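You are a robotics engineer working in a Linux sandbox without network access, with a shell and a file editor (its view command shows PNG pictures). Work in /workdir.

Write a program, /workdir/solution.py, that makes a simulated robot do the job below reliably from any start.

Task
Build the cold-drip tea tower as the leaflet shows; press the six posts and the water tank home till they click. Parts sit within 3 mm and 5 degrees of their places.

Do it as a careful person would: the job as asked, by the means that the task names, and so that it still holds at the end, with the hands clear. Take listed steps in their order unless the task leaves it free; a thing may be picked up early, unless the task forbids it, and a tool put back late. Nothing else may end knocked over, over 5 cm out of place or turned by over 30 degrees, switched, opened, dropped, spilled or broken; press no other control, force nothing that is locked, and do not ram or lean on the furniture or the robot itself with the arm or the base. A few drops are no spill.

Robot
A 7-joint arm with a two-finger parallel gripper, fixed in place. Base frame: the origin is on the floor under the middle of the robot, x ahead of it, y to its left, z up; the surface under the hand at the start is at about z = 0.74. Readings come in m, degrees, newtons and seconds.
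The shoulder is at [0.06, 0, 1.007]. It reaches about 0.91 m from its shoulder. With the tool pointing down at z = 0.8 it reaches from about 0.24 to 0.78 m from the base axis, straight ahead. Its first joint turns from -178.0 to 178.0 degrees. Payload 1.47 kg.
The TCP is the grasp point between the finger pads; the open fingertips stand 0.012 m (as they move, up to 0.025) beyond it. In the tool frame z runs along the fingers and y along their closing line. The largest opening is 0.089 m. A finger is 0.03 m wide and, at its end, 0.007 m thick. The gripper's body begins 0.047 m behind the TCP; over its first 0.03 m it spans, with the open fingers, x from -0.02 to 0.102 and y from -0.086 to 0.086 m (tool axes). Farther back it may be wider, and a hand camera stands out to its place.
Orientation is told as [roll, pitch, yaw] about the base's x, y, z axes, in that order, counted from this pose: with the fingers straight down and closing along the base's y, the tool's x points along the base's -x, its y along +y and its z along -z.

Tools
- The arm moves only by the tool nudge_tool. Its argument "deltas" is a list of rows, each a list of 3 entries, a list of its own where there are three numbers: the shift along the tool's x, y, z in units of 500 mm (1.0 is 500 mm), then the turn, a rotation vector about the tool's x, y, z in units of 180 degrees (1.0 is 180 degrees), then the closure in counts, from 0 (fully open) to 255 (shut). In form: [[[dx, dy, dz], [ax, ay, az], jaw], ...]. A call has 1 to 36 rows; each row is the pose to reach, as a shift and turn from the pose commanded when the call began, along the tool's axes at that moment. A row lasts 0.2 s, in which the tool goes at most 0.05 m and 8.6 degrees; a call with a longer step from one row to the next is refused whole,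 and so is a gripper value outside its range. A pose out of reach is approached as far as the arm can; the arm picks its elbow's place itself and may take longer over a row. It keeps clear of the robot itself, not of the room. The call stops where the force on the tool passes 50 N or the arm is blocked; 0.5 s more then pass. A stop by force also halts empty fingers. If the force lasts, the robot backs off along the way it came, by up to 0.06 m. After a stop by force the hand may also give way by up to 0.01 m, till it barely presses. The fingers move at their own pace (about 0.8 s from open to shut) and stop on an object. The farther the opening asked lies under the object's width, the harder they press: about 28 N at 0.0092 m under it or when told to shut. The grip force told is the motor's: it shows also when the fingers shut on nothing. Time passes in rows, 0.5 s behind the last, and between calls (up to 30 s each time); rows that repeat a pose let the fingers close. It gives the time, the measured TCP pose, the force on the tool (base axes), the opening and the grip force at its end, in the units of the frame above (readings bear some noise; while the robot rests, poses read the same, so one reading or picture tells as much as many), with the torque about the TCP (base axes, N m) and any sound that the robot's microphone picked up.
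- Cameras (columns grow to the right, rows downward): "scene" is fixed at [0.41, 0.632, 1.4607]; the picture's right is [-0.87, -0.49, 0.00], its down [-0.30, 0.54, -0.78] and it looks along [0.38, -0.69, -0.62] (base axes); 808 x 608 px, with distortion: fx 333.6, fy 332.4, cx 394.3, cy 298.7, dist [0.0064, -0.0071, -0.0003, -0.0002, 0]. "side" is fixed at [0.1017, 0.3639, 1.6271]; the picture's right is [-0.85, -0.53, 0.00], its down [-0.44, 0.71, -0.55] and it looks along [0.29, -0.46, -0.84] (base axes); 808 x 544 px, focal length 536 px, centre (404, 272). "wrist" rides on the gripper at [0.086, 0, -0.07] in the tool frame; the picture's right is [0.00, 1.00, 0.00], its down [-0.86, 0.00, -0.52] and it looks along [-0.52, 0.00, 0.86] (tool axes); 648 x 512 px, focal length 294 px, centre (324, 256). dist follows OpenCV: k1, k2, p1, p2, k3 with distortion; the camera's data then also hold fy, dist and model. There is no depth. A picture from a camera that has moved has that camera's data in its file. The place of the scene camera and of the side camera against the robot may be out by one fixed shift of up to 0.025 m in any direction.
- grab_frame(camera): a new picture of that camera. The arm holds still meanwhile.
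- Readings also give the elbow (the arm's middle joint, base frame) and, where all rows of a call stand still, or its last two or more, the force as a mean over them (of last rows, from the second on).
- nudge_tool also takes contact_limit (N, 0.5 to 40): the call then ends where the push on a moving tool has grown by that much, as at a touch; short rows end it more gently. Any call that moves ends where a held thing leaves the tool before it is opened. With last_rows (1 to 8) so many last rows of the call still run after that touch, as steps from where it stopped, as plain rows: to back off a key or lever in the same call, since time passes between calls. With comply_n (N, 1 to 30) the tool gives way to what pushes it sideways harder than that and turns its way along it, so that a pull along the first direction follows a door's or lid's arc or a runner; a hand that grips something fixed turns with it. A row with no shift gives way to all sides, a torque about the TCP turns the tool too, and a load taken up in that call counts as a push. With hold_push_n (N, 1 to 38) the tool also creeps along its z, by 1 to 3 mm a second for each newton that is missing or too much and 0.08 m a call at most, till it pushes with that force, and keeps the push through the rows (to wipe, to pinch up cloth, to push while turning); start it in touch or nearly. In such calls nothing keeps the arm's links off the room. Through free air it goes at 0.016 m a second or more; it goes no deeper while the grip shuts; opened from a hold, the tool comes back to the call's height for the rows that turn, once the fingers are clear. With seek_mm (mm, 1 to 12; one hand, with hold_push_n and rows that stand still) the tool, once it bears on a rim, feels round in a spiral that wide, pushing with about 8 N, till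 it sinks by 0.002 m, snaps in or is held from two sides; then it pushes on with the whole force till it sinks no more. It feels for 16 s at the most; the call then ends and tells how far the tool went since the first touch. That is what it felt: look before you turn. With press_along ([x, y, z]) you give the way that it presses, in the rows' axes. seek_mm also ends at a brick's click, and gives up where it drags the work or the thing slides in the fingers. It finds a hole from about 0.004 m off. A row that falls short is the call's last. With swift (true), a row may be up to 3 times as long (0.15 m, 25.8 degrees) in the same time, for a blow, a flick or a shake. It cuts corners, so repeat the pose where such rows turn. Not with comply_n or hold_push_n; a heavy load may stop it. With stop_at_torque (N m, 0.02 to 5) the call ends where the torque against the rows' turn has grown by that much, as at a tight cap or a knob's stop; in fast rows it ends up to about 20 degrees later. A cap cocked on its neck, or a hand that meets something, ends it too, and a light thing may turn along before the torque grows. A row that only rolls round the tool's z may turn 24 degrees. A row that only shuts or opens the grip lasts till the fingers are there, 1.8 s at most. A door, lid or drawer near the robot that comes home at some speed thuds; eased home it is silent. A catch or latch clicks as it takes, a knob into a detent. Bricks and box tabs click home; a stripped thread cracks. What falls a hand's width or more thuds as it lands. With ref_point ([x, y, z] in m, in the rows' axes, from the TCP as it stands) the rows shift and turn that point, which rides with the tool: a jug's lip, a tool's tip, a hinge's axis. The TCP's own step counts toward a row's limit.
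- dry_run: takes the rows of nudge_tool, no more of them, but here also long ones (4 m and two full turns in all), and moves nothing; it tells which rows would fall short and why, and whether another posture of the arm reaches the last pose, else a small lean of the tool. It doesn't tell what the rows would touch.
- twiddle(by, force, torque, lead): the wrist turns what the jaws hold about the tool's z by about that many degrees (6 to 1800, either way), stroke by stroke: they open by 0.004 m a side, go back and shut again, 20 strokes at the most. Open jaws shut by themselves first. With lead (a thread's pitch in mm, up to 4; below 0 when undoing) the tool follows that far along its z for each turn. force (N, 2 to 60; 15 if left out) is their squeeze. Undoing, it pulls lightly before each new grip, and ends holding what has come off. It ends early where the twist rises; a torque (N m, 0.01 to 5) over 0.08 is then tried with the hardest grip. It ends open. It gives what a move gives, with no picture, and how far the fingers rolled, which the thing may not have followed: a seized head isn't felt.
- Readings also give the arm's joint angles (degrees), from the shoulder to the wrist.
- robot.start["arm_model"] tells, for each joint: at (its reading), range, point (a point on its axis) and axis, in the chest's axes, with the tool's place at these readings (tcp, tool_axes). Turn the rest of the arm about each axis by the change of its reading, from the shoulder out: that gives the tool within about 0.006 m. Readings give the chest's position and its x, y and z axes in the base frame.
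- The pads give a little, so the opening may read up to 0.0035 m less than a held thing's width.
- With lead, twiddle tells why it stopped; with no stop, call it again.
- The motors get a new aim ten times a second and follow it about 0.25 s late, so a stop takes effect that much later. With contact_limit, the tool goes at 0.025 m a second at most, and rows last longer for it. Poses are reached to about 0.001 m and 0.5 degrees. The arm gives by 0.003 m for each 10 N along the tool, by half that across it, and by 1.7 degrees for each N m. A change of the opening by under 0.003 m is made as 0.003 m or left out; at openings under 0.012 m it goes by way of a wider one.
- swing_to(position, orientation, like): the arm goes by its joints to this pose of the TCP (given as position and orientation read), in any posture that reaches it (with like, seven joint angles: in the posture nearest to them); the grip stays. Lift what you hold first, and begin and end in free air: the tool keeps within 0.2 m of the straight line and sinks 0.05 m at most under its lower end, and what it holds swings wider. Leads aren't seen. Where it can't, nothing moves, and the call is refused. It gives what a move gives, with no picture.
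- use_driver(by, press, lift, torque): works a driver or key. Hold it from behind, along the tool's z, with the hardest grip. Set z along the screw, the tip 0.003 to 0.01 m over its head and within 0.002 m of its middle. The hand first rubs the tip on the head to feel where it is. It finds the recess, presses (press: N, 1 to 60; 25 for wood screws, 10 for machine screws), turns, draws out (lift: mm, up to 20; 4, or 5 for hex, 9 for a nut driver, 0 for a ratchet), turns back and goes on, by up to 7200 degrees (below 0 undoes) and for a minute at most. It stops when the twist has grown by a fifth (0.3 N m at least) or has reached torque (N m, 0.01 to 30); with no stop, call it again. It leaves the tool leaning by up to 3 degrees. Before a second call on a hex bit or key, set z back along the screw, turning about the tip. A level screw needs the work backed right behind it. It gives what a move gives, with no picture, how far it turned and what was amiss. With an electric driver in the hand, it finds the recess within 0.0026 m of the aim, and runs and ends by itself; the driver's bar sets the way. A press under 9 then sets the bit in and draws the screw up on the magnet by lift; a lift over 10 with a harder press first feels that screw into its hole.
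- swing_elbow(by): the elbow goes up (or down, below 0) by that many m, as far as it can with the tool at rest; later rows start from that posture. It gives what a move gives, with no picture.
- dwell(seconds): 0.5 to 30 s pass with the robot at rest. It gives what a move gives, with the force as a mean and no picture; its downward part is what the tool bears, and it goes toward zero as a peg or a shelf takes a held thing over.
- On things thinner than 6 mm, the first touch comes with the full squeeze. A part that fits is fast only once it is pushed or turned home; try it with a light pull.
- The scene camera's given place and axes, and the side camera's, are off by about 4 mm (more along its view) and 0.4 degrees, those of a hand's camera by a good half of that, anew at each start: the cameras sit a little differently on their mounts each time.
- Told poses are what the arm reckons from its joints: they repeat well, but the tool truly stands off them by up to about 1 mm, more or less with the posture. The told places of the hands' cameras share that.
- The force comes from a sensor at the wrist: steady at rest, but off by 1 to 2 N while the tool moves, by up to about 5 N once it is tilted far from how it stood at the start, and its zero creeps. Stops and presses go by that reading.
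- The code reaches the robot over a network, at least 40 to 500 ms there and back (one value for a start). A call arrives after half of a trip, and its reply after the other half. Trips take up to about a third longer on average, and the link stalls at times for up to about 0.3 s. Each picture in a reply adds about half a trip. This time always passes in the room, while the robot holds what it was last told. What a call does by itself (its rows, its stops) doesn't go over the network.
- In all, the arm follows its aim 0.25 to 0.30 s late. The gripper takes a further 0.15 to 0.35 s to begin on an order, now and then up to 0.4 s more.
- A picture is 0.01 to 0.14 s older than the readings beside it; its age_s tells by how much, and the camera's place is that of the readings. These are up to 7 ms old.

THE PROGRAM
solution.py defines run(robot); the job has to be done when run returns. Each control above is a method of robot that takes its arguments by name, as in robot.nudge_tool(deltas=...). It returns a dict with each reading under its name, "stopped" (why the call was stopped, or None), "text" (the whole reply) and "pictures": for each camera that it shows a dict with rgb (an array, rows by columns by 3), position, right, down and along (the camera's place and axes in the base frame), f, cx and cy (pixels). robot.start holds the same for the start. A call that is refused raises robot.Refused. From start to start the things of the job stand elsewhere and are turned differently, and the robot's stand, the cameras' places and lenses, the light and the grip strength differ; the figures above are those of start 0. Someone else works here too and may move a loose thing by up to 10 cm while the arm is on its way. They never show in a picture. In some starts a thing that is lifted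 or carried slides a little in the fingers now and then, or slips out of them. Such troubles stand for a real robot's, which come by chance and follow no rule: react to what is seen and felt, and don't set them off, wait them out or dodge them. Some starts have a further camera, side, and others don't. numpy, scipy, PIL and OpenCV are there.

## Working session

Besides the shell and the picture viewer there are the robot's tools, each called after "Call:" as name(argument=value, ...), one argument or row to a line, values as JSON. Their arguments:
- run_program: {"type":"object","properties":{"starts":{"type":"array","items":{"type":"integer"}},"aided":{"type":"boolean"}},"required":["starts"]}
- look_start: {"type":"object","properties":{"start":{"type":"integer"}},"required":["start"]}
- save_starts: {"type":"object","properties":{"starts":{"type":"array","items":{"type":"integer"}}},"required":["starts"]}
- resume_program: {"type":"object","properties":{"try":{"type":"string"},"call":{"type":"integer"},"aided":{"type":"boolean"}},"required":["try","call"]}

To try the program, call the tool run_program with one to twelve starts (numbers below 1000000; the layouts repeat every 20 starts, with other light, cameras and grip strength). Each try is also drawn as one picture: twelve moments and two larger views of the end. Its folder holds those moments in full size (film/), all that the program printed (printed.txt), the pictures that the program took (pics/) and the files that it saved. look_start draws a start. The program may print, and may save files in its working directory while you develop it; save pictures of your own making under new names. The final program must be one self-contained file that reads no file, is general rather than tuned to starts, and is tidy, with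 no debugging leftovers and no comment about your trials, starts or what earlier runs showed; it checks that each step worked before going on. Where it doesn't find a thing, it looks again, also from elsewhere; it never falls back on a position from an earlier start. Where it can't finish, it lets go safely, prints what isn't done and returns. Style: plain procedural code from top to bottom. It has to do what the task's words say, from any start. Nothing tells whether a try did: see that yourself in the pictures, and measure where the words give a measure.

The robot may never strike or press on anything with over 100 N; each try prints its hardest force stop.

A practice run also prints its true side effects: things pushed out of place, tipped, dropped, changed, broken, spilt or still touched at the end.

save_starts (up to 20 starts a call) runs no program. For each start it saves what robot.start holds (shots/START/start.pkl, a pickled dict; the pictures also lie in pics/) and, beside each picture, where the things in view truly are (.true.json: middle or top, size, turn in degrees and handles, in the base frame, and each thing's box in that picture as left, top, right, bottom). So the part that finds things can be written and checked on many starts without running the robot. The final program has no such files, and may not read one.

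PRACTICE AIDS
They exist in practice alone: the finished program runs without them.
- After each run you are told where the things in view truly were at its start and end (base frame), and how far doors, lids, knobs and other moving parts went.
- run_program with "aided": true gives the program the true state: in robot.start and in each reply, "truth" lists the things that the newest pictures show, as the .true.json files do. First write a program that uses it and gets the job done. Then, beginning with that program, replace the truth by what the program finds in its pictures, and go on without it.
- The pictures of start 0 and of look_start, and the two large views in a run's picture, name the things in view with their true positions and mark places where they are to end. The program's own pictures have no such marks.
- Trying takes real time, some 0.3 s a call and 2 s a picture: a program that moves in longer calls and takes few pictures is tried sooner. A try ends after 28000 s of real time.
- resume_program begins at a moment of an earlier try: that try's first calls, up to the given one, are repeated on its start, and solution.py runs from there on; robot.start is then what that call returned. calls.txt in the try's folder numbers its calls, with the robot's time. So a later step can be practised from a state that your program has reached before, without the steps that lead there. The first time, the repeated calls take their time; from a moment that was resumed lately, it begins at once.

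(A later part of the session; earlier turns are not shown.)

```bash
cd /workdir; cat src/d_sight.py src/e_find.py
```

```text
# ---------------------------------------------------------------- pictures and fitting

def make_view(picture, opening):
    """What the fitting needs of a wrist picture."""
    told = pose(1000 * np.array(picture["position"]))
    told[:3, :3] = Rotation.from_matrix(np.transpose([picture[k] for k in ("right", "down", "along")])).as_matrix()
    image = cv2.GaussianBlur(picture["rgb"].astype(np.float32), (0, 0), 0.7)
    level = 32 * (cv2.GaussianBlur(image.mean(2), (0, 0), 5)[..., None] + 40)
    across, down = cv2.Scharr(image, -1, 1, 0) / level, cv2.Scharr(image, -1, 0, 1) / level
    slopes = np.dstack([(across ** 2 - down ** 2).sum(2), (2 * across * down).sum(2)])
    view = SimpleNamespace(told=told, tool=told @ inv(WRIST_CAMERA), image=np.float16(image), slopes=slopes, kept={},
                           focal=picture["f"], centre=np.array([picture["cx"], picture["cy"]]) - 0.5,
                           open=np.pad(np.ones_like(picture["rgb"][4:-4, 4:-4, 0]), 4))
    view.grain = np.median(np.sqrt(norm(slopes)))
    balls = hand_balls(opening)
    pixels, depths = project(view, apply(view.tool, balls[:, :3]))
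    for pixel, depth, radius in zip(pixels, depths, balls[:, 3]):
        if depth > 2 * radius:
            cv2.circle(view.open, tuple(int(c) for c in pixel), int(view.focal * (radius + 1) / depth), 0, -1)
    return view


def camera_of(view):
    return view.told @ S.mount_error


def project(view, points):
    """Pixels and depths of points."""
    camera = camera_of(view)
    local = (points - camera[:3, 3]) @ camera[:3, :3]
    depths = local[..., 2]
    return view.centre + view.focal * local[..., :2] / np.maximum(depths, 1)[..., None], depths


def pick_pixels(image, pixels):
    """The image's values at pixels; beyond its border, those at the border."""
    column = np.clip(pixels[..., 0] + 0.5, 0, image.shape[1] - 1).astype(int)
    return image[np.clip(pixels[..., 1] + 0.5, 0, image.shape[0] - 1).astype(int), column]


def in_sight(view, points):
    """Which points lie in the picture and clear of the hand."""
    pixels, depths = project(view, points)
    return (depths > 20) & (pick_pixels(view.open, pixels) > 0)


def unhidden(view, points, screens):
    """Which points the camera sees past the given parts."""
    rays = unit(camera_of(view)[:3, 3] - points)
    steps = np.cumsum(np.linspace(1.5, 11, 36))
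    screens = [part for part in screens if part.kind not in CLEAR]
    return in_sight(view, points) & (distance_to(screens, points[:, None] + steps[:, None] * rays[:, None]).min(1) > -0.6)


def eye_in(poses, view):
    """The camera's place in the frame of each pose."""
    return (inv(poses) @ camera_of(view))[..., :3, 3]


def facing_edges(view, kind, poses):
    """Which of a part's edge samples are on its outline, or on a side that faces the camera."""
    points, _, one, other = SHAPES[kind].edges.transpose(1, 0, 2)
    first, second = (eye_in(poses, view) @ normals.T > dot(points, normals) for normals in (one, other))
    return np.where(dot(one, other) > 0.995, first != second, first | second | (kind in CLEAR))


def visible_edges(view, parts, screens):
    """Points and directions of the parts' edges and outlines that show in the view."""
    edges = np.vstack([carry(part.pose, part.shape.edges[facing_edges(view, part.kind, part.pose), :2]) for part in parts])
    return edges[unhidden(view, edges[:, 0], parts + screens)]


def match_edges(view, edges, spread):
    """For each edge sample: the pixel offset of the likeliest edge in the picture, its weight (0 to 1),
    and how the sample's own offset grows as it shifts in the room."""
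    pixels, depths = project(view, edges[:, 0])
    along = unit(project(view, edges[:, 0] + 0.1 * edges[:, 1])[0] - pixels)
    normal = along[:, ::-1] * (1, -1)
    steps = np.arange(-2 * spread - 1, 2 * spread + 1.1, 0.5)
    line = np.float32(pixels[:, None] + steps[:, None] * normal[:, None])
    slopes = cv2.remap(view.slopes, line, None, cv2.INTER_CUBIC)
    double = np.stack([normal[:, 0] ** 2 - normal[:, 1] ** 2, 2 * normal[:, 0] * normal[:, 1]], -1)
    strength = np.sqrt(np.maximum(dot(slopes, double[:, None]), 0))
    before, peak, after = strength[:, :-2], strength[:, 1:-1], strength[:, 2:]
    offsets = steps[1:-1] + 0.25 * (before - after) / np.minimum(before - 2 * peak + after, -1e-9)
    weights = (peak > np.maximum(before, after)) * peak ** 2 / (peak ** 2 + (3 * view.grain) ** 2)
    weights = weights * np.exp(-0.5 * (offsets / spread) ** 2)
    best = np.arange(len(edges)), (weights * peak ** 0.5).argmax(1)
    pull = np.column_stack([view.focal * normal, -dot(normal, pixels - view.centre)]) / depths[:, None]
    return np.where(weights[best] > 0, offsets[best], 0), weights[best], pull @ camera_of(view)[:3, :3].T


def levers(frame, points, pull):
    """How the offsets grow with a shift along, and a turn about, each of the frame's axes."""
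    return np.hstack([pull @ frame[:3, :3], np.radians(np.cross(points - frame[:3, 3], pull)) @ frame[:3, :3]])


def refine(parts, views, frame, play, spreads=(3, 2, 1.4, 1, 0.7), screens=(), mount_play=1e-4):
    """Moves the parts as one till their edges lie on those in the views, and tells how well they do (0 to 1).

    play says how far they may be off along and about the frame's axes, mount_play the same for the camera's mount.
    """
    stiffness = 1 / np.append(play, mount_play * np.ones(6)) ** 2
    total, fit = np.zeros(12), 0.0
    for spread in spreads:
        shown = [(view, visible_edges(view, parts, list(screens))) for view in views]
        shown = [(view, edges) for view, edges in shown if len(edges)]
        if sum(len(edges) for _, edges in shown) < 15:
            return 0.0
        for _ in range(2):
            rows, offsets, weights = [], [], []
            for view, edges in shown:
                offset, weight, pull = match_edges(view, edges, spread)
                rows.append(np.hstack([levers(frame, edges[:, 0], pull), -levers(camera_of(view), edges[:, 0], pull)]))
                offsets.append(offset)
                weights.append(weight)
            rows, offsets, weights = np.vstack(rows), np.hstack(offsets), np.hstack(weights)
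            weighted = rows.T * weights / spread ** 2
            step = np.linalg.solve(weighted @ rows + np.diag(stiffness), weighted @ offsets - stiffness * total)
            total += step
            shift = frame @ pose(step[:3], step[3:6]) @ inv(frame)
            S.mount_error = S.mount_error @ pose(step[6:9], step[9:])
            for part in parts:
                part.pose = shift @ part.pose
            shown = [(view, carry(shift, edges)) for view, edges in shown]
            fit = weights.mean()
    return fit


# ---------------------------------------------------------------- finding the parts

# Colour of each skin against the bench's green, as (warmth, purpleness, brightness): middle and spread.
TONES = dict(oak=((0.70, 0.07, -0.15), (0.10, 0.05, 0.30)), walnut=((0.60, 0.22, -0.80), (0.18, 0.07, 0.30)),
             brass=((1.20, -0.50, -0.30), (0.40, 0.22, 0.70)), amber=((0.90, 0.17, -0.50), (0.25, 0.09, 0.18)),
             steel=((0.03, 0.21, -0.25), (0.05, 0.04, 0.30)), blue=((-0.60, 0.48, -0.35), (0.25, 0.14, 0.50)),
             cork=((0.60, 0.08, -0.15), (0.18, 0.05, 0.22)), white=((0.06, 0.20, 0.50), (0.05, 0.05, 0.15)),
             dark=((0.50, 0.10, -1.40), (0.80, 0.40, 0.45)), glass=((0.00, 0.11, 0.08), (0.05, 0.035, 0.20)),
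             bench=((0.00, 0.00, -0.15), (0.03, 0.025, 0.50)))
MARKS = {"foot": "oak", "large shelf": "oak", "small shelf": "oak", "thick post": "walnut", "thin post": "walnut",
         "lid": "walnut", "carafe": "cork", "amber glass": "amber", "infuser": "steel", "dish": "blue",
         "nozzle": "brass", "tank": "white"}
TILE, REACH = 60, 930


def tones_of(view):
    red, green, blue = np.log(view.image + np.float32(4), dtype=np.float32).transpose(2, 0, 1)
    return np.dstack([red - blue, red + blue - 2 * green, green])


def learn_green(views):
    """The bench's colour: the commonest of the greens."""
    tones = np.vstack([tones_of(view)[::4, ::4][view.open[::4, ::4] > 0] for view in views])
    tones = tones[(tones[:, 1] < -0.12) & (np.abs(tones[:, 0]) < 0.3)]
    if len(tones) < 2000:
        raise Trouble("the bench is not in sight")
    S.green = np.median(tones, 0)
    S.green = np.median(tones[norm((tones - S.green)[:, :2]) < 0.05], 0)


def likeness(view, skin):
    """How much each pixel looks like the skin (0 to 255); the hand and the border look like nothing."""
    if skin not in view.kept:
        tones = tones_of(view) - np.float32(S.green)
        bench = norm(tones[..., :2]) < 0.04
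        if bench.mean() > 0.05:
            tones[..., 2] -= np.median(tones[bench, 2])
        middle, spread = np.float32(TONES[skin])
        off = cv2.transform(((tones - middle) / spread) ** 2, np.full((1, 3), 0.2))
        view.kept[skin] = np.uint8(255 / (1 + off * off * off)) * view.open
    return view.kept[skin]


def bench_spots(centre, count, step):
    """A square grid of points on the bench."""
    steps = (np.arange(count) - (count - 1) / 2) * step
    return np.stack(np.meshgrid(centre[0] + steps, centre[1] + steps, [S.table], indexing="ij"), -1)[:, :, 0]


def top_view(views, skin, spots, height):
    """The mean likeness to a skin over the views, at a height above each spot."""
    total, seen = np.zeros((2,) + spots.shape[:-1])
    for view in views:
        points = spots + height * UP
        sees = in_sight(view, points)
        total += sees * pick_pixels(likeness(view, skin), project(view, points)[0])
        seen += sees
    return total / 255 / np.maximum(seen, 1)


def attitudes(kind, any_way):
    """Ways in which a part can rest on the bench, or lean on something, as poses over the origin."""
    shape = SHAPES[kind]
    step = np.degrees(8 / shape.radius)
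    if kind in HOLES:
        flips = (0, 180) if kind == "large shelf" else (0,)
        turns = np.vstack([pitch(flip) @ spin(np.arange(0, 120, step)) for flip in flips])
        if any_way:
            turns = np.vstack([turns] + [pose(turn=15 * way) @ turns for way in heading(np.arange(0.0, 360, 45))])
    else:
        tilts = np.arange(181.0)
        heights = -apply(pitch(tilts) @ spin(90), shape.edges[:, 0] - shape.middle)[..., 2].min(1)
        tilts = tilts[::15] if any_way else tilts[heights == ndimage.minimum_filter1d(heights, 9)]
        counts = [max(1, int(360 * np.sin(np.radians(tilt)) / step)) for tilt in tilts]
        turns = np.vstack([spin(np.arange(count) * 360 / count) @ pitch(tilt) for tilt, count in zip(tilts, counts)]) @ spin(90)
    poses = turns @ pose(-shape.middle)
    poses[:, 2, 3] -= apply(poses, shape.edges[:, 0])[..., 2].min(1)
    return poses


def edge_likeness(view, slack):
    """How much of an edge lies within slack pixels (0 to 255), in a layer for each of eight directions."""
    if slack not in view.kept:
        square = np.maximum(view.slopes @ np.float32(heading(np.arange(0.0, 360, 45))[:, :2].T), 0)
        layers = cv2.dilate(np.uint8(255 * square / (square + (4 * view.grain) ** 2)), np.ones((2 * slack + 1,) * 2))
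        view.kept[slack] = np.ascontiguousarray(layers.transpose(2, 0, 1) * view.open)
    return view.kept[slack]


def layers_of(view, starts, ends):
    """The layer for the direction that each edge has in the view."""
    return np.round(bearing(project(view, ends)[0] - project(view, starts)[0]) / 22.5 + 4).astype(int) % 8


def some_of(samples, usable):
    """Up to 32 usable samples for each pose, and which of the 32 are real."""
    order = np.argsort(~usable, axis=1, kind="stable")[:, :32]
    return samples[order], np.take_along_axis(usable, order, 1)


def sweep(view, image, points, real, shifts, layers=0):
    """The image's mean (0 to 1) over the real points of each pose, for each shift of that pose."""
    def index(pixels):
        return np.round(pixels).astype(int) @ (1, image.shape[-1])

    moves = index(project(view, points[0, 0] + shifts)[0] - project(view, points[0, 0])[0])
    places = np.where(real, index(project(view, points)[0]) + layers * view.open.size, -image.size)
    totals = image.take(places[..., None] + moves, mode="clip").sum(1, np.uint16)
    return totals / (255 * np.maximum(real.sum(1, keepdims=True), 4))


def colour_scores(kind, poses, shifts, views):
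    """How well the part's colours, and their absence round it, match the views: a score per pose and shift."""
    shape = SHAPES[kind]
    shares = np.bincount(shape.skins[(shape.skins != list(SKINS).index("d")) | (kind == "knob")]) ** 0.3
    scores = 0
    for skin in np.flatnonzero(shares):
        points, normals = shape.faces[np.flatnonzero(shape.skins == skin)[:250]].transpose(1, 0, 2)
        outer = dot(points[:, :2], normals[:, :2]) > -1
        for view in views:
            image = likeness(view, list(SKINS.values())[skin])
            sight = unit(eye_in(poses, view))
            facing = sight @ normals.T
            within, real = some_of(points, (facing > 0.1) | (kind in CLEAR))
            scores = scores + shares[skin] * sweep(view, image, apply(poses, within), real, shifts)
            beyond, real = some_of(points + 6 * normals, (np.abs(facing) < 0.3) & outer)
            real &= shape.distance(beyond + np.linspace(-1, 1, 6)[:, None, None, None] * shape.radius * sight[:, None]).min(0) > 2
            scores = scores - 0.7 * shares[skin] * sweep(view, image, apply(poses, beyond), real, shifts)
    return np.maximum(scores, 0) / shares.sum() / len(views)


def edge_scores(kind, poses, shifts, views):
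    """How well the part's edges match the views: a score per pose and shift."""
    scores = 0
    for view in views:
        edges, real = some_of(SHAPES[kind].edges, facing_edges(view, kind, poses))
        points = apply(poses, edges[:, :, 0])
        layers = layers_of(view, points, apply(poses, edges[:, :, 0] + edges[:, :, 1]))
        slack = int(project(view, points[0, 0])[1] < 350)
        scores = scores + sweep(view, edge_likeness(view, slack), points, real, shifts, layers)
    return scores / len(views)


def best_views(views, point, radius, count):
    """The nearest views that show the space round a point."""
    probes = point + radius * np.vstack([0 * UP, heading(np.arange(0.0, 360, 45))])
    shown = np.array([in_sight(view, probes).mean() for view in views])
    costs = np.array([norm(camera_of(view)[:3, 3] - point) for view in views]) / (shown + 0.01) ** 2
    return [views[k] for k in np.argsort(costs)[:count] if shown[k] > 0.6]


def tilt_of(T):
    return angle_between(T[..., :3, 2], UP)


def turn_to_knob(nozzle, views):
    """Turns the nozzle about its axis to where the views show its knob."""
    turns = nozzle.pose @ spin(np.arange(0.0, 360, 4))
    shifts = np.mgrid[-1:2:2, -1:2:2, -1:2:2].reshape(3, -1).T
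    scores = colour_scores("knob", turns @ KNOB_POSE, shifts, views) * edge_scores("knob", turns @ KNOB_POSE, shifts, views)
    nozzle.pose = turns[scores.max(1).argmax()]


def settle_on(part, views, screens):
    """Refines a loose part's pose and tells how well its edges fit."""
    def play(tilt):
        return 6, 6, 6, tilt, tilt, 6 if part.kind in KEYED else 0.01

    refine([part], views, part.pose @ pose(part.shape.middle), play(8), (5, 3, 2, 1.4), screens)
    if part.kind == "nozzle":
        turn_to_knob(part, views)
    level = min(tilt_of(part.pose), 180 - tilt_of(part.pose)) < 6
    if level:
        part.pose = levelled(part.pose, middle_of(part))
    return refine([part], views, part.pose @ pose(part.shape.middle), play(0.01 if level else 8), (2, 1.4, 1, 0.7), screens)


def levelled(T, pivot):
    """The pose turned about a point so that its z axis is plumb."""
    return pose(pivot) @ pose(turn=np.degrees(np.cross(T[:3, 2], UP * np.sign(T[2, 2])))) @ pose(-pivot) @ T


def rate(part, views, screens):
    """Refines a guessed part and gives it a score from its edges and colours."""
    views = best_views(views, middle_of(part), part.shape.radius, 6)
    part.score = 0.0
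    if views:
        edges = settle_on(part, views, screens)
        colours = colour_scores(part.kind, part.pose[None], np.zeros((1, 3)), views)[0, 0]
        sunk = max(0, S.table - apply(part.pose, part.shape.edges[:, 0])[:, 2].min() - 3)
        part.score = np.sqrt(edges * colours) * min(1, 0.6 + 0.2 * len(views)) - 0.03 * sunk
        part.score *= 1 - 0.04 * (tilt_of(part.pose) > 150)
    return part.score


def overlaps(part, others, share=0.15):
    def inside(a, b):
        return (distance_to([b], surface_of(a, 300)) < 1).mean() > share

    return any(inside(part, other) or inside(other, part) for other in others)


def search(kind, views, known, centre, radius, any_way=False):
    """The likeliest poses of a kind of part within a radius of a point, as scored parts, the best first."""
    spots = bench_spots(centre, 10 * (2 * radius // TILE + 1), TILE / 10)
    marked = np.max([top_view(views, MARKS[kind], spots, height) for height in (10, 30, 65)], 0)
    marked = ndimage.uniform_filter((marked > 0.3) * 1.0, 16)[5::10, 5::10] > 0.01
    bench = ndimage.uniform_filter(top_view(views, "bench", spots, 0), 34)[5::10, 5::10] > 0.1
    tiles = spots[5::10, 5::10][marked & bench]
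    poses = attitudes(kind, any_way)
    shifts = np.mgrid[-28:32:4, -28:32:4, :17:8].reshape(3, -1).T
    guesses = []
    for tile in tiles[norm((tiles - centre)[:, :2]) < radius]:
        chosen = best_views(views, tile + 30 * UP, 30, 4)
        if chosen:
            scores = colour_scores(kind, pose(tile) @ poses, shifts, chosen)
            if scores.max() > 0.15:
                scores = np.sqrt(scores * edge_scores(kind, pose(tile) @ poses, shifts, chosen)) - 0.002 * shifts[:, 2]
                scores *= scores == ndimage.maximum_filter(scores.reshape(-1, 15, 15, 3), (1, 9, 9, 5)).reshape(scores.shape)
                for best in {scores[0].argmax(), *np.argsort(-scores, None)[:8]}:
                    turn, shift = divmod(best, len(shifts))
                    guesses.append((scores[turn, shift], make_part(kind, pose(tile + shifts[shift]) @ poses[turn])))
    tried, found = [], []
    guesses.sort(key=lambda guess: -guess[0])
    for _, part in guesses:
        beside = [axis for middle, axis in tried if norm(middle - middle_of(part)) < 25]
        if len(beside) < (5 if radius == REACH else 12) and all(angle_between(axis, part.pose[:3, 2]) > 10 for axis in beside) and not overlaps(part, known, 0.35):
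            tried.append((middle_of(part), part.pose[:3, 2]))
            if rate(part, views, known) > 0.1 and not overlaps(part, known):
                found.append(part)
            if len(tried) >= (30 if "post" in kind else 16):
                break
    return sorted(found, key=lambda part: -part.score)
```

```bash
cd /workdir; cat src/f_room.py src/g_move.py src/h_locate.py
```

```text
# ---------------------------------------------------------------- free space

CELL, LEVELS = 8, 42
MAST = np.array([-100.0, 190.0])  # the upright of the robot's own stand
BLOCKED = 100  # costs from here on mean that something would be touched


def map_clutter(views, parts):
    """Maps what else stands on the bench: space is free where the bench or one of the parts shows behind it."""
    spots = bench_spots(S.shoulder, 2 * (REACH + 100) // CELL, CELL)
    heights = np.full(spots.shape[:2], LEVELS)
    bare = np.minimum(*(distance_to(parts, spots + height * UP, 20.0) for height in (8, 28))) < 14
    for view in views:
        free = cv2.erode(np.uint8(likeness(view, "bench") > 100), np.ones((3, 3)))
        bare |= pick_pixels(free, project(view, spots)[0]) > 0
        for part in parts:
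            pixels, depths = project(view, surface_of(part))
            for pixel, depth in zip(pixels[depths > 100].astype(int).tolist(), depths[depths > 100]):
                cv2.circle(free, pixel, int(5 * view.focal / depth + 2), 1, -1)
        free *= view.open
        for level in range(LEVELS):
            left = heights > level
            clear = pick_pixels(free, project(view, spots[left] + level * CELL * UP)[0])
            heights[left] = np.where(clear, level, heights[left])
    heights = ndimage.grey_opening(np.maximum(heights, 2 * ~bare), 2)
    bench = ndimage.binary_opening(heights == 0, iterations=3)
    middle = len(heights) / 2
    on_the_way = [middle + share * (np.indices(heights.shape) - middle) for share in np.arange(0.2, 1, 0.04)]
    beyond_edge = np.any([bench[tuple(cells.astype(int))] for cells in on_the_way], 0)
    solid = np.arange(LEVELS + 10) < (heights * beyond_edge)[..., None]
    S.clutter = CELL * (ndimage.distance_transform_edt(~solid) - ndimage.distance_transform_edt(solid) - 0.5)
    S.spots, S.room = spots, CELL * ndimage.distance_transform_edt(heights == 0)


def clutter_distance(points):
    if S.clutter is None:
        return np.full(points.shape[:-1], np.inf)
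    cells = np.clip(np.round((points - S.spots[0, 0]) / CELL).astype(int), 0, np.array(S.clutter.shape) - 1)
    return S.clutter[cells[..., 0], cells[..., 1], cells[..., 2]]


def crowding(points, radii, parts):
    """Cost of sets of balls for coming near the bench, the robot's own uprights, the clutter, past bumps and the parts."""
    def gap_cost(distances):
        gap = np.clip((distances - radii).min(-1), 0, 30)
        return (6 - gap / 5) / (gap + 2) + BLOCKED * (gap < 0.5)

    column = norm(points[..., :2] - S.shoulder[:2]) - 75 + 10 * np.maximum(0, points[..., 2] - S.shoulder[2] - 100)
    cost = gap_cost(np.minimum(column, norm(points[..., :2] - MAST) - 50))
    cost += BLOCKED * ((points[..., 2] - radii).min(-1) < S.table + 0.5)
    cost += np.minimum(15 - (clutter_distance(points) - radii).min(-1), 60).clip(0) ** 2 / 60
    for bumps in S.bumps:
        cost += 25 * ((bumps.query(points, distance_upper_bound=np.max(radii) + 1)[0] - radii).min(-1) < 1)
    for part in parts:
        cost += gap_cost(distance_to([part], points, np.max(radii) + 30.0))
    return cost


def arm_cost(q, parts):
    """Cost of postures for how near the forearm and the wrist come to things."""
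    _, pivots, axes = forward(q)
    elbow, wrist, flange = pivots[..., 3, :], pivots[..., 5, :], pivots[..., 6, :]
    points = [elbow, wrist, (wrist + flange) / 2] + [wrist - back * axes[..., 4, :] for back in (70, 140, 210, 280)]
    return crowding(np.stack(points, -2), np.array([70, 60, 55, 52, 52, 52, 55]), parts)


def hand_cost(tools, opening, parts, margin=0, held=None):
    """Cost of tool poses for how near the hand, and a held part, come to things."""
    balls = hand_balls(opening)
    if held:
        balls = np.vstack([balls, np.insert(apply(S.grip, held.shape.faces[:200, 0]), 3, 1, axis=1)])
    return crowding(apply(tools, balls[..., :3]), balls[..., 3] + margin, parts)


def others_than(*some):
    return [part for part in S.parts if not any(part is one for one in some)]


def sight_cost(tools, point, parts):
    """1 for each tool pose from which the parts hide a point from the hand's camera, else 0."""
    rays = unit((tools @ WRIST_CAMERA)[:, None, :3, 3] - point)
    screens = [part for part in parts if part.kind not in CLEAR]
    return 1.0 * (distance_to(screens, point + np.arange(8, 200, 4)[:, None] * rays).min(1) < 1)


# ---------------------------------------------------------------- moving and looking

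BACK = 55  # from how far the hand comes in


def note(reply):
    """Keeps the readings of a reply, and notices when the held part is gone."""
    S.tool = pose(1000 * np.array(reply["position"]))
    S.tool[:3, :3] = Rotation.from_euler("xyz", reply["orientation"], degrees=True).as_matrix() @ HAND_DOWN[:3, :3]
    S.q = np.array(reply["joint angles"])
    S.opening = 1000 * reply["opening"]
    S.clicked |= "snap" in str(reply.get("heard"))
    if S.held:
        S.held.pose = S.tool @ S.grip
        if S.opening < S.width - 7:
            give_up_grip()
    return reply


def give_up_grip():
    """The held part has slipped out: draws the hand back, and expects the part where it would have fallen."""
    part = S.held
    let_go(S.width + 10)
    if norm((part.pose - S.origin)[:2, 3]) < 10:
        part.pose = S.origin
    elif norm((part.pose - S.parts[0].pose)[:2, 3]) > 100:
        part.pose = pose((S.table - surface_of(part)[:, 2].min()) * UP) @ part.pose
    raise Trouble(f"the {part.kind} slipped out of the fingers")


def follow(changes, **options):
    """Takes the tool through poses, told from where it is now; tells why it was stopped, if it was."""
    rows = [[(change[:3, 3] / 500).tolist(), (turn_of(change) / 180).tolist(), S.jaw] for change in changes]
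    return note(S.robot.nudge_tool(deltas=rows, **options))["stopped"]


def shares_of(change, step, rest=0):
    """How far a change of pose has got in each row, at no more than step per row and with rows of rest at the end."""
    count = int(np.clip(np.ceil(max(norm(change[:3, 3]) / step, norm(turn_of(change)) / 5)), 1, 36 - rest))
    return np.minimum(np.arange(1, count + rest + 1) / count, 1)[:, None]


def move(target, step=30.0, rest=0, **options):
    """Moves the tool in a straight line."""
    change = inv(S.tool) @ target
    shares = shares_of(change, step, rest)
    return follow(pose(shares * change[:3, 3], shares * turn_of(change)), **options)


def set_jaw(opening):
    S.jaw = int(np.clip(255 * (1 - opening / FULL_OPENING), 0, 255))
    move(S.tool, rest=1)


def let_go(opening):
    """Opens the hand and draws it back."""
    S.held = None
    set_jaw(opening)
    move(S.tool @ pose(-BACK * UP), step=12)


def push(force, **options):
    """Pushes straight down with a force."""
    way = (-UP @ S.tool[:3, :3]).tolist()
    return move(S.tool, rest=5, hold_push_n=force, press_along=way, **options)


def settle(target):
    """Corrects what the arm fell short of the target."""
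    for _ in range(4):
        off = inv(S.tool) @ target
        if norm(off[:3, 3]) < 0.35 and norm(turn_of(off)) < 0.25:
            break
        move(S.tool @ pose(0.7 * off[:3, 3], 0.7 * turn_of(off)))


def approach(target, way, stages, limit=6):
    """Feels its way to the target from the given distances along a direction; tells whether it touched something."""
    for distance in stages:
        stage = pose(distance * way) @ target
        if move(stage, step=max(1.5, norm(stage[:3, 3] - S.tool[:3, 3]) / 5), contact_limit=limit):
            return True
    return False


def swing(q, halvings=3):
    """Moves the joints straight to q, in shorter swings where a long one is refused."""
    target = forward(q)[0]
    angles = Rotation.from_matrix((target @ HAND_DOWN)[:3, :3]).as_euler("xyz", degrees=True)
    try:
        reply = S.robot.swing_to(position=(target[:3, 3] / 1000).tolist(), orientation=angles.tolist(), like=q.tolist())
    except S.robot.Refused:
        if not halvings:
            raise
        swing((S.q + q) / 2, halvings - 1)
        return swing(q, halvings - 1)
    if note(reply)["stopped"]:
        raise Trouble("the arm was stopped on its way")


def carry_to(q):
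    """Like swing, but at a gentle pace, unless the wrist gets too straight for that."""
    postures = S.q + shares_of(inv(S.tool) @ forward(q)[0], 20) * (q - S.q)
    if np.abs(postures[:, 5]).min() > 15:
        with suppress(S.robot.Refused):
            if follow(inv(S.tool) @ forward(postures)[0]):
                raise Trouble("the arm was stopped on its way")
            if np.abs(S.q - q).max() < 8:
                return
    swing(q)


def split(corners, step):
    """Postures along a path through the joint space, about step degrees apart."""
    postures = []
    for start, end in zip(corners, corners[1:]):
        count = int(np.ceil(np.abs((end - start) / (1, 1, 1, 1, 1.5, 1.5, 3)).max() / step))
        postures += list(np.linspace(start, end, count + 1)[1:])
    return np.array(postures or corners[-1:])


def raised(q, level):
    """The posture with the tool at a level or above it, drawn in as far as that takes."""
    tool = forward(q)[0]
    if tool[2, 3] > level - 20:
        return q
    inwards = -heading(bearing(tool[:3, 3] - S.shoulder))
    postures, reached = solve_from(pose((level - tool[2, 3]) * UP + np.arange(0, 300, 40)[:, None] * inwards) @ tool, q)
    return postures[reached.argmax()]


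def path_cost(path):
    """Cost of a path for its length, its height, and for coming nearer to things than it must at its ends."""
    postures, parts = split([S.q, *path], 2), others_than(S.held)
    tools = forward(postures)[0]
    margin = np.minimum(norm(tools[:, :3, 3] - tools[0, :3, 3]), norm(tools[:, :3, 3] - tools[-1, :3, 3]))
    crowded = hand_cost(tools, S.opening, parts, np.minimum(margin / 5, 15)[:, None], S.held) + arm_cost(postures, parts)
    unavoidable = np.maximum(np.minimum.accumulate(crowded), np.minimum.accumulate(crowded[::-1])[::-1])
    return (crowded - unavoidable).max() + 2 * (crowded > BLOCKED).sum() + len(postures) / 100 + tools[:, 2, 3].mean() / 400


def travel(goal):
    """Takes the arm through free air to a posture, by the best way that the robot accepts."""
    for choice in range(3):
        paths = [[S.q, raised(S.q, level), raised(goal, level), goal] for level in S.table + np.arange(150, 480, 45)]
        middle = np.array([(S.q[0] + goal[0]) / 2, -15, 0, 85, 0, 85, (S.q[6] + goal[6]) / 2])
        paths = [split(path, 40) for path in paths + [[*path[:2], middle, *path[2:]] for path in paths[::3]]]
        cost, path = sorted(zip(map(path_cost, paths), paths), key=lambda option: option[0])[choice]
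        if cost > BLOCKED / 2:
            break
        with suppress(S.robot.Refused):
            for posture in path:
                (carry_to if S.held else swing)(posture)
            return
    raise Trouble("there is no free way for the arm")


def snap():
    """A view from the hand's camera, once the arm has come to rest."""
    note(S.robot.dwell(seconds=0.5))
    return make_view(S.robot.grab_frame(camera="wrist")["pictures"]["wrist"], S.opening)


def survey():
    """Views of the whole bench, from two rings of places above it."""
    inner = [(side, 480, 450, 15) for side in np.linspace(-85, 105, 9)]
    outer = [(side, 670, 420, 31) for side in np.linspace(-75, 95, 8)]
    views = []
    for side, radius, height, tilt in inner + outer[::-1] if S.q[0] < 10 else inner[::-1] + outer:
        camera = pose((*S.shoulder[:2], S.table + height) + radius * heading(side))
        q, cost = solve((camera @ spin(side + 180) @ pitch(tilt) @ HAND_DOWN @ pose(-WRIST_CAMERA[:3, 3]))[None])
        if cost[0] + hand_cost(forward(q)[0], S.opening, S.parts, 20)[0] < BLOCKED:
            try:
                travel(q[0])
            except Trouble:
                continue
            views.append(snap())
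    return views


def look_at(point, parts, count=2, distance=220):
    """Close views of a point, from different sides and past the given parts."""
    turns = (spin(np.arange(0.0, 360, 15))[:, None] @ pitch(np.arange(-30.0, 76, 15))).reshape(-1, 4, 4) @ HAND_DOWN
    sight = pitch(-20)[:3, 2]
    turns = np.vstack([turns @ pose(-far * sight - WRIST_CAMERA[:3, 3]) for far in (distance, distance + 70)])
    tools, rays = pose(point) @ turns, turns[:, :3, :3] @ sight
    q, costs = solve(tools)
    costs += ((angle_between(rays, -UP) - 32) / 20) ** 2 + 3 * sight_cost(tools, point, parts) + norm(turns[:, :3, 3]) / 70
    costs += hand_cost(tools, S.opening, others_than(S.held), 20, S.held) + arm_cost(q, others_than(S.held))
    views = []
    for _ in range(count + 3):
        best = (costs + np.abs((q - S.q) / (1, 1, 1, 1, 1, 1, 3)).max(1) / 100).argmin()
        if len(views) == count or costs[best] > BLOCKED:
            break
        try:
            travel(q[best])
            views.append(snap())
        except Trouble:
            costs[best] = np.inf
        costs += 4 * np.maximum(0, 1 - angle_between(rays, rays[best]) / 55)
    return views


# ---------------------------------------------------------------- keeping track of the parts

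SEARCH_ORDER = ("large shelf", "small shelf", "lid", *["thick post"] * 3, *["thin post"] * 3, "infuser", "nozzle", "tank",
                "dish", "amber glass", "carafe")
SURE = 0.56  # a score that nothing but the right part gets


def is_good(part):
    """Whether a part's score from a close look will do; glass shows less well."""
    return part.score > (0.32 if part.kind in CLEAR else 0.41)


def tower():
    """The foot and what has been built on it."""
    return [part for part in S.parts if part.place is not None]


def set_tower(foot_pose):
    for part in tower():
        part.pose = foot_pose @ part.place


def inspect(part, radius=130):
    """Takes a close look where the part should be and updates its pose and score; gives the views."""
    others, before = others_than(part), middle_of(part)
    views = look_at(before, others, distance=max(220, 3.2 * part.shape.radius))
    rate(part, views, others)
    for any_way in (False, True):
        if views and (part.score < (0.6, SURE)[any_way] or S.failures and not any_way):
            for found in search(part.kind, views, others, before, 40 if is_good(part) else radius, any_way)[:1]:
                if found.score > part.score + 0.02:
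                    part.pose, part.score = found.pose, found.score
    return views


def find(kind, views):
    """The part of a kind that the views show best, apart from those known already; doubts are settled by a close look."""
    guesses = []
    for guess in search(kind, views, S.parts, S.shoulder, REACH):
        if len(guesses) < 4 and not overlaps(guess, guesses):
            guesses.append(guess)
            if guess.score < SURE:
                inspect(guess, 50)
            if is_good(guess):
                return guess
    if not guesses:
        raise Trouble(f"the {kind} is not to be found")
    return max(guesses, key=lambda guess: guess.score)


def find_foot(views):
    """Finds the foot exactly, and with it the bench's height and how the camera sits on the hand."""
    foot = find("foot", views)
    views = look_at(middle_of(foot), [], 4, 270) + best_views(views, middle_of(foot), foot.shape.radius, 6)
    for spreads in ((6, 4, 3, 2), (2, 1.4, 1, 0.7, 0.7)):
        fit = refine([foot], views, foot.pose, (8, 8, 8, 0.01, 0.01, 5), spreads, mount_play=np.repeat([3, 0.5], 3))
    if fit < 0.4:
        raise Trouble("the foot cannot be made out")
    foot.place, S.table = np.eye(4), foot.pose[2, 3]
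    S.parts.append(foot)


def find_tower():
    """Finds the tower again after it has been moved."""
    foot = S.parts[0]
    views = look_at(middle_of(foot), tower()[1:], 3, 330)
    options = [foot.pose] + [found.pose for found in search("foot", views, [], middle_of(foot), 130)[:2]]
    fits = []
    for option in np.vstack([option @ THREE_WAYS for option in options]):
        set_tower(pose((S.table - option[2, 3]) * UP) @ levelled(option, option[:3, 3]))
        fits.append((refine(tower(), views, foot.pose, (5, 5, 0.3, 0.01, 0.01, 4)), foot.pose))
    set_tower(max(fits, key=lambda fit: fit[0])[1])


def take_stock():
    """Finds all loose parts and maps the bench."""
    set_jaw(14)
    views = survey()
    learn_green(views)
    map_clutter(views, tower())
    if S.parts:
        find_tower()
    else:
        find_foot(views)
    S.parts = tower()
    wanted = list(SEARCH_ORDER)
    for part in S.parts[1:]:
        wanted.remove(part.kind)
    for kind in wanted:
        S.parts.append(find(kind, views))
    map_clutter(views, S.parts)


def likely_slides(view, edges, pads, swings):
    """The slides and turns between the pads that bring edges onto those in the view, and how far-fetched each is."""
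    slides, turns = np.mgrid[-18:19, :1, -20:17].reshape(3, -1).T, np.arange(-24.0, 25, 2)
    changes = pads @ pose(slides) @ pitch(turns)[:, None] @ inv(pads)
    sideways = np.abs(slides[:, 0]) + np.abs(turns)[:, None]
    costs = 0.012 * (sideways + 0.3 * np.abs(slides[:, 2])) + (0 if swings else np.minimum(0.03 * sideways, 0.12))
    image, layers = edge_likeness(view, 1), layers_of(view, edges[:, 0], edges[:, 0] + edges[:, 1])
    scores = -costs / 3
    for row, some in zip(scores, changes):
        columns, rows = np.int32(project(view, apply(some, edges[:, 0]))[0].T + 0.5)
        row += image[layers[:, None], rows.clip(0, image.shape[1] - 1), columns.clip(0, image.shape[2] - 1)].mean(0) / 255
    scores *= scores == ndimage.maximum_filter(scores.reshape(len(turns), 37, 37), 3).reshape(scores.shape)
    best = np.unravel_index(np.argsort(-scores, None)[:12], scores.shape)
    return zip(changes[best], costs[best] + 0.04)


def check_grip(view):
    """Updates how the held part sits in the fingers. One that hangs straight has little cause to move but down."""
    part, start = S.held, view.tool @ S.grip
    swings = part.kind in SHELVES or tilt_of(S.origin) > 10
    pads = view.tool @ pose((fingertip(S.width) - 8) * UP) @ pitch(bearing(view.tool[2, [2, 0]]))
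    play = (0.3, 0.3, 0.3, 0.1, 0.3, 0.1) if swings else (0.15, 0.3, 0.7, 0.1, 0.1, 0.1)
    part.pose = start
    edges, fits = visible_edges(view, [part], tower()), []
    for change, cost in [(np.eye(4), 0), *likely_slides(view, edges[:120], pads, swings)] if len(edges) > 20 else []:
        part.pose = change @ start
        fit = refine([part], [view], pads, play, (3, 2, 1.4, 1), tower())
        shown = len(visible_edges(view, [part], tower())) / len(edges)
        fits.append((fit * min(1, shown / 0.85) ** 0.5 - cost, part.pose))
    part.pose = max(fits, key=lambda fit: fit[0], default=(0, start))[1]
    if part.kind == "nozzle":
        refine([part], [view], part.pose, (0.01, 0.01, 0.01, 0.01, 0.01, 4))
    S.grip = inv(view.tool) @ part.pose


def check_tower(view, step, loose):
    """Updates the tower's pose from a view, going by the parts that take the step's part; tells whether it is in place."""
    foot, before = S.parts[0], S.parts[0].pose
    fit = refine(tower(), [view], foot.pose, (2, 2, 0.2, 0.01, 0.01, 1), (5, 3, 2, 1.4, 1), [loose])
    if fit < 0.35:
        set_tower(before)
        return False
    bases = [part for part in tower() if part.kind == step.base]
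    screens = [part for part in tower() if part.kind != step.base] + [loose]
    turn = 0.01 if step.base not in (*HOLES, "thick post", "thin post") else 0.3
    refine(bases, [view], foot.pose, (0.5, 0.5, 0.1, 0.01, 0.01, turn), (2, 1.4, 1), screens)
    moved = bases[0].pose @ inv(bases[0].place)
    set_tower(pose((S.table - moved[2, 3]) * UP) @ levelled(moved, moved[:3, 3]))
    return True
```

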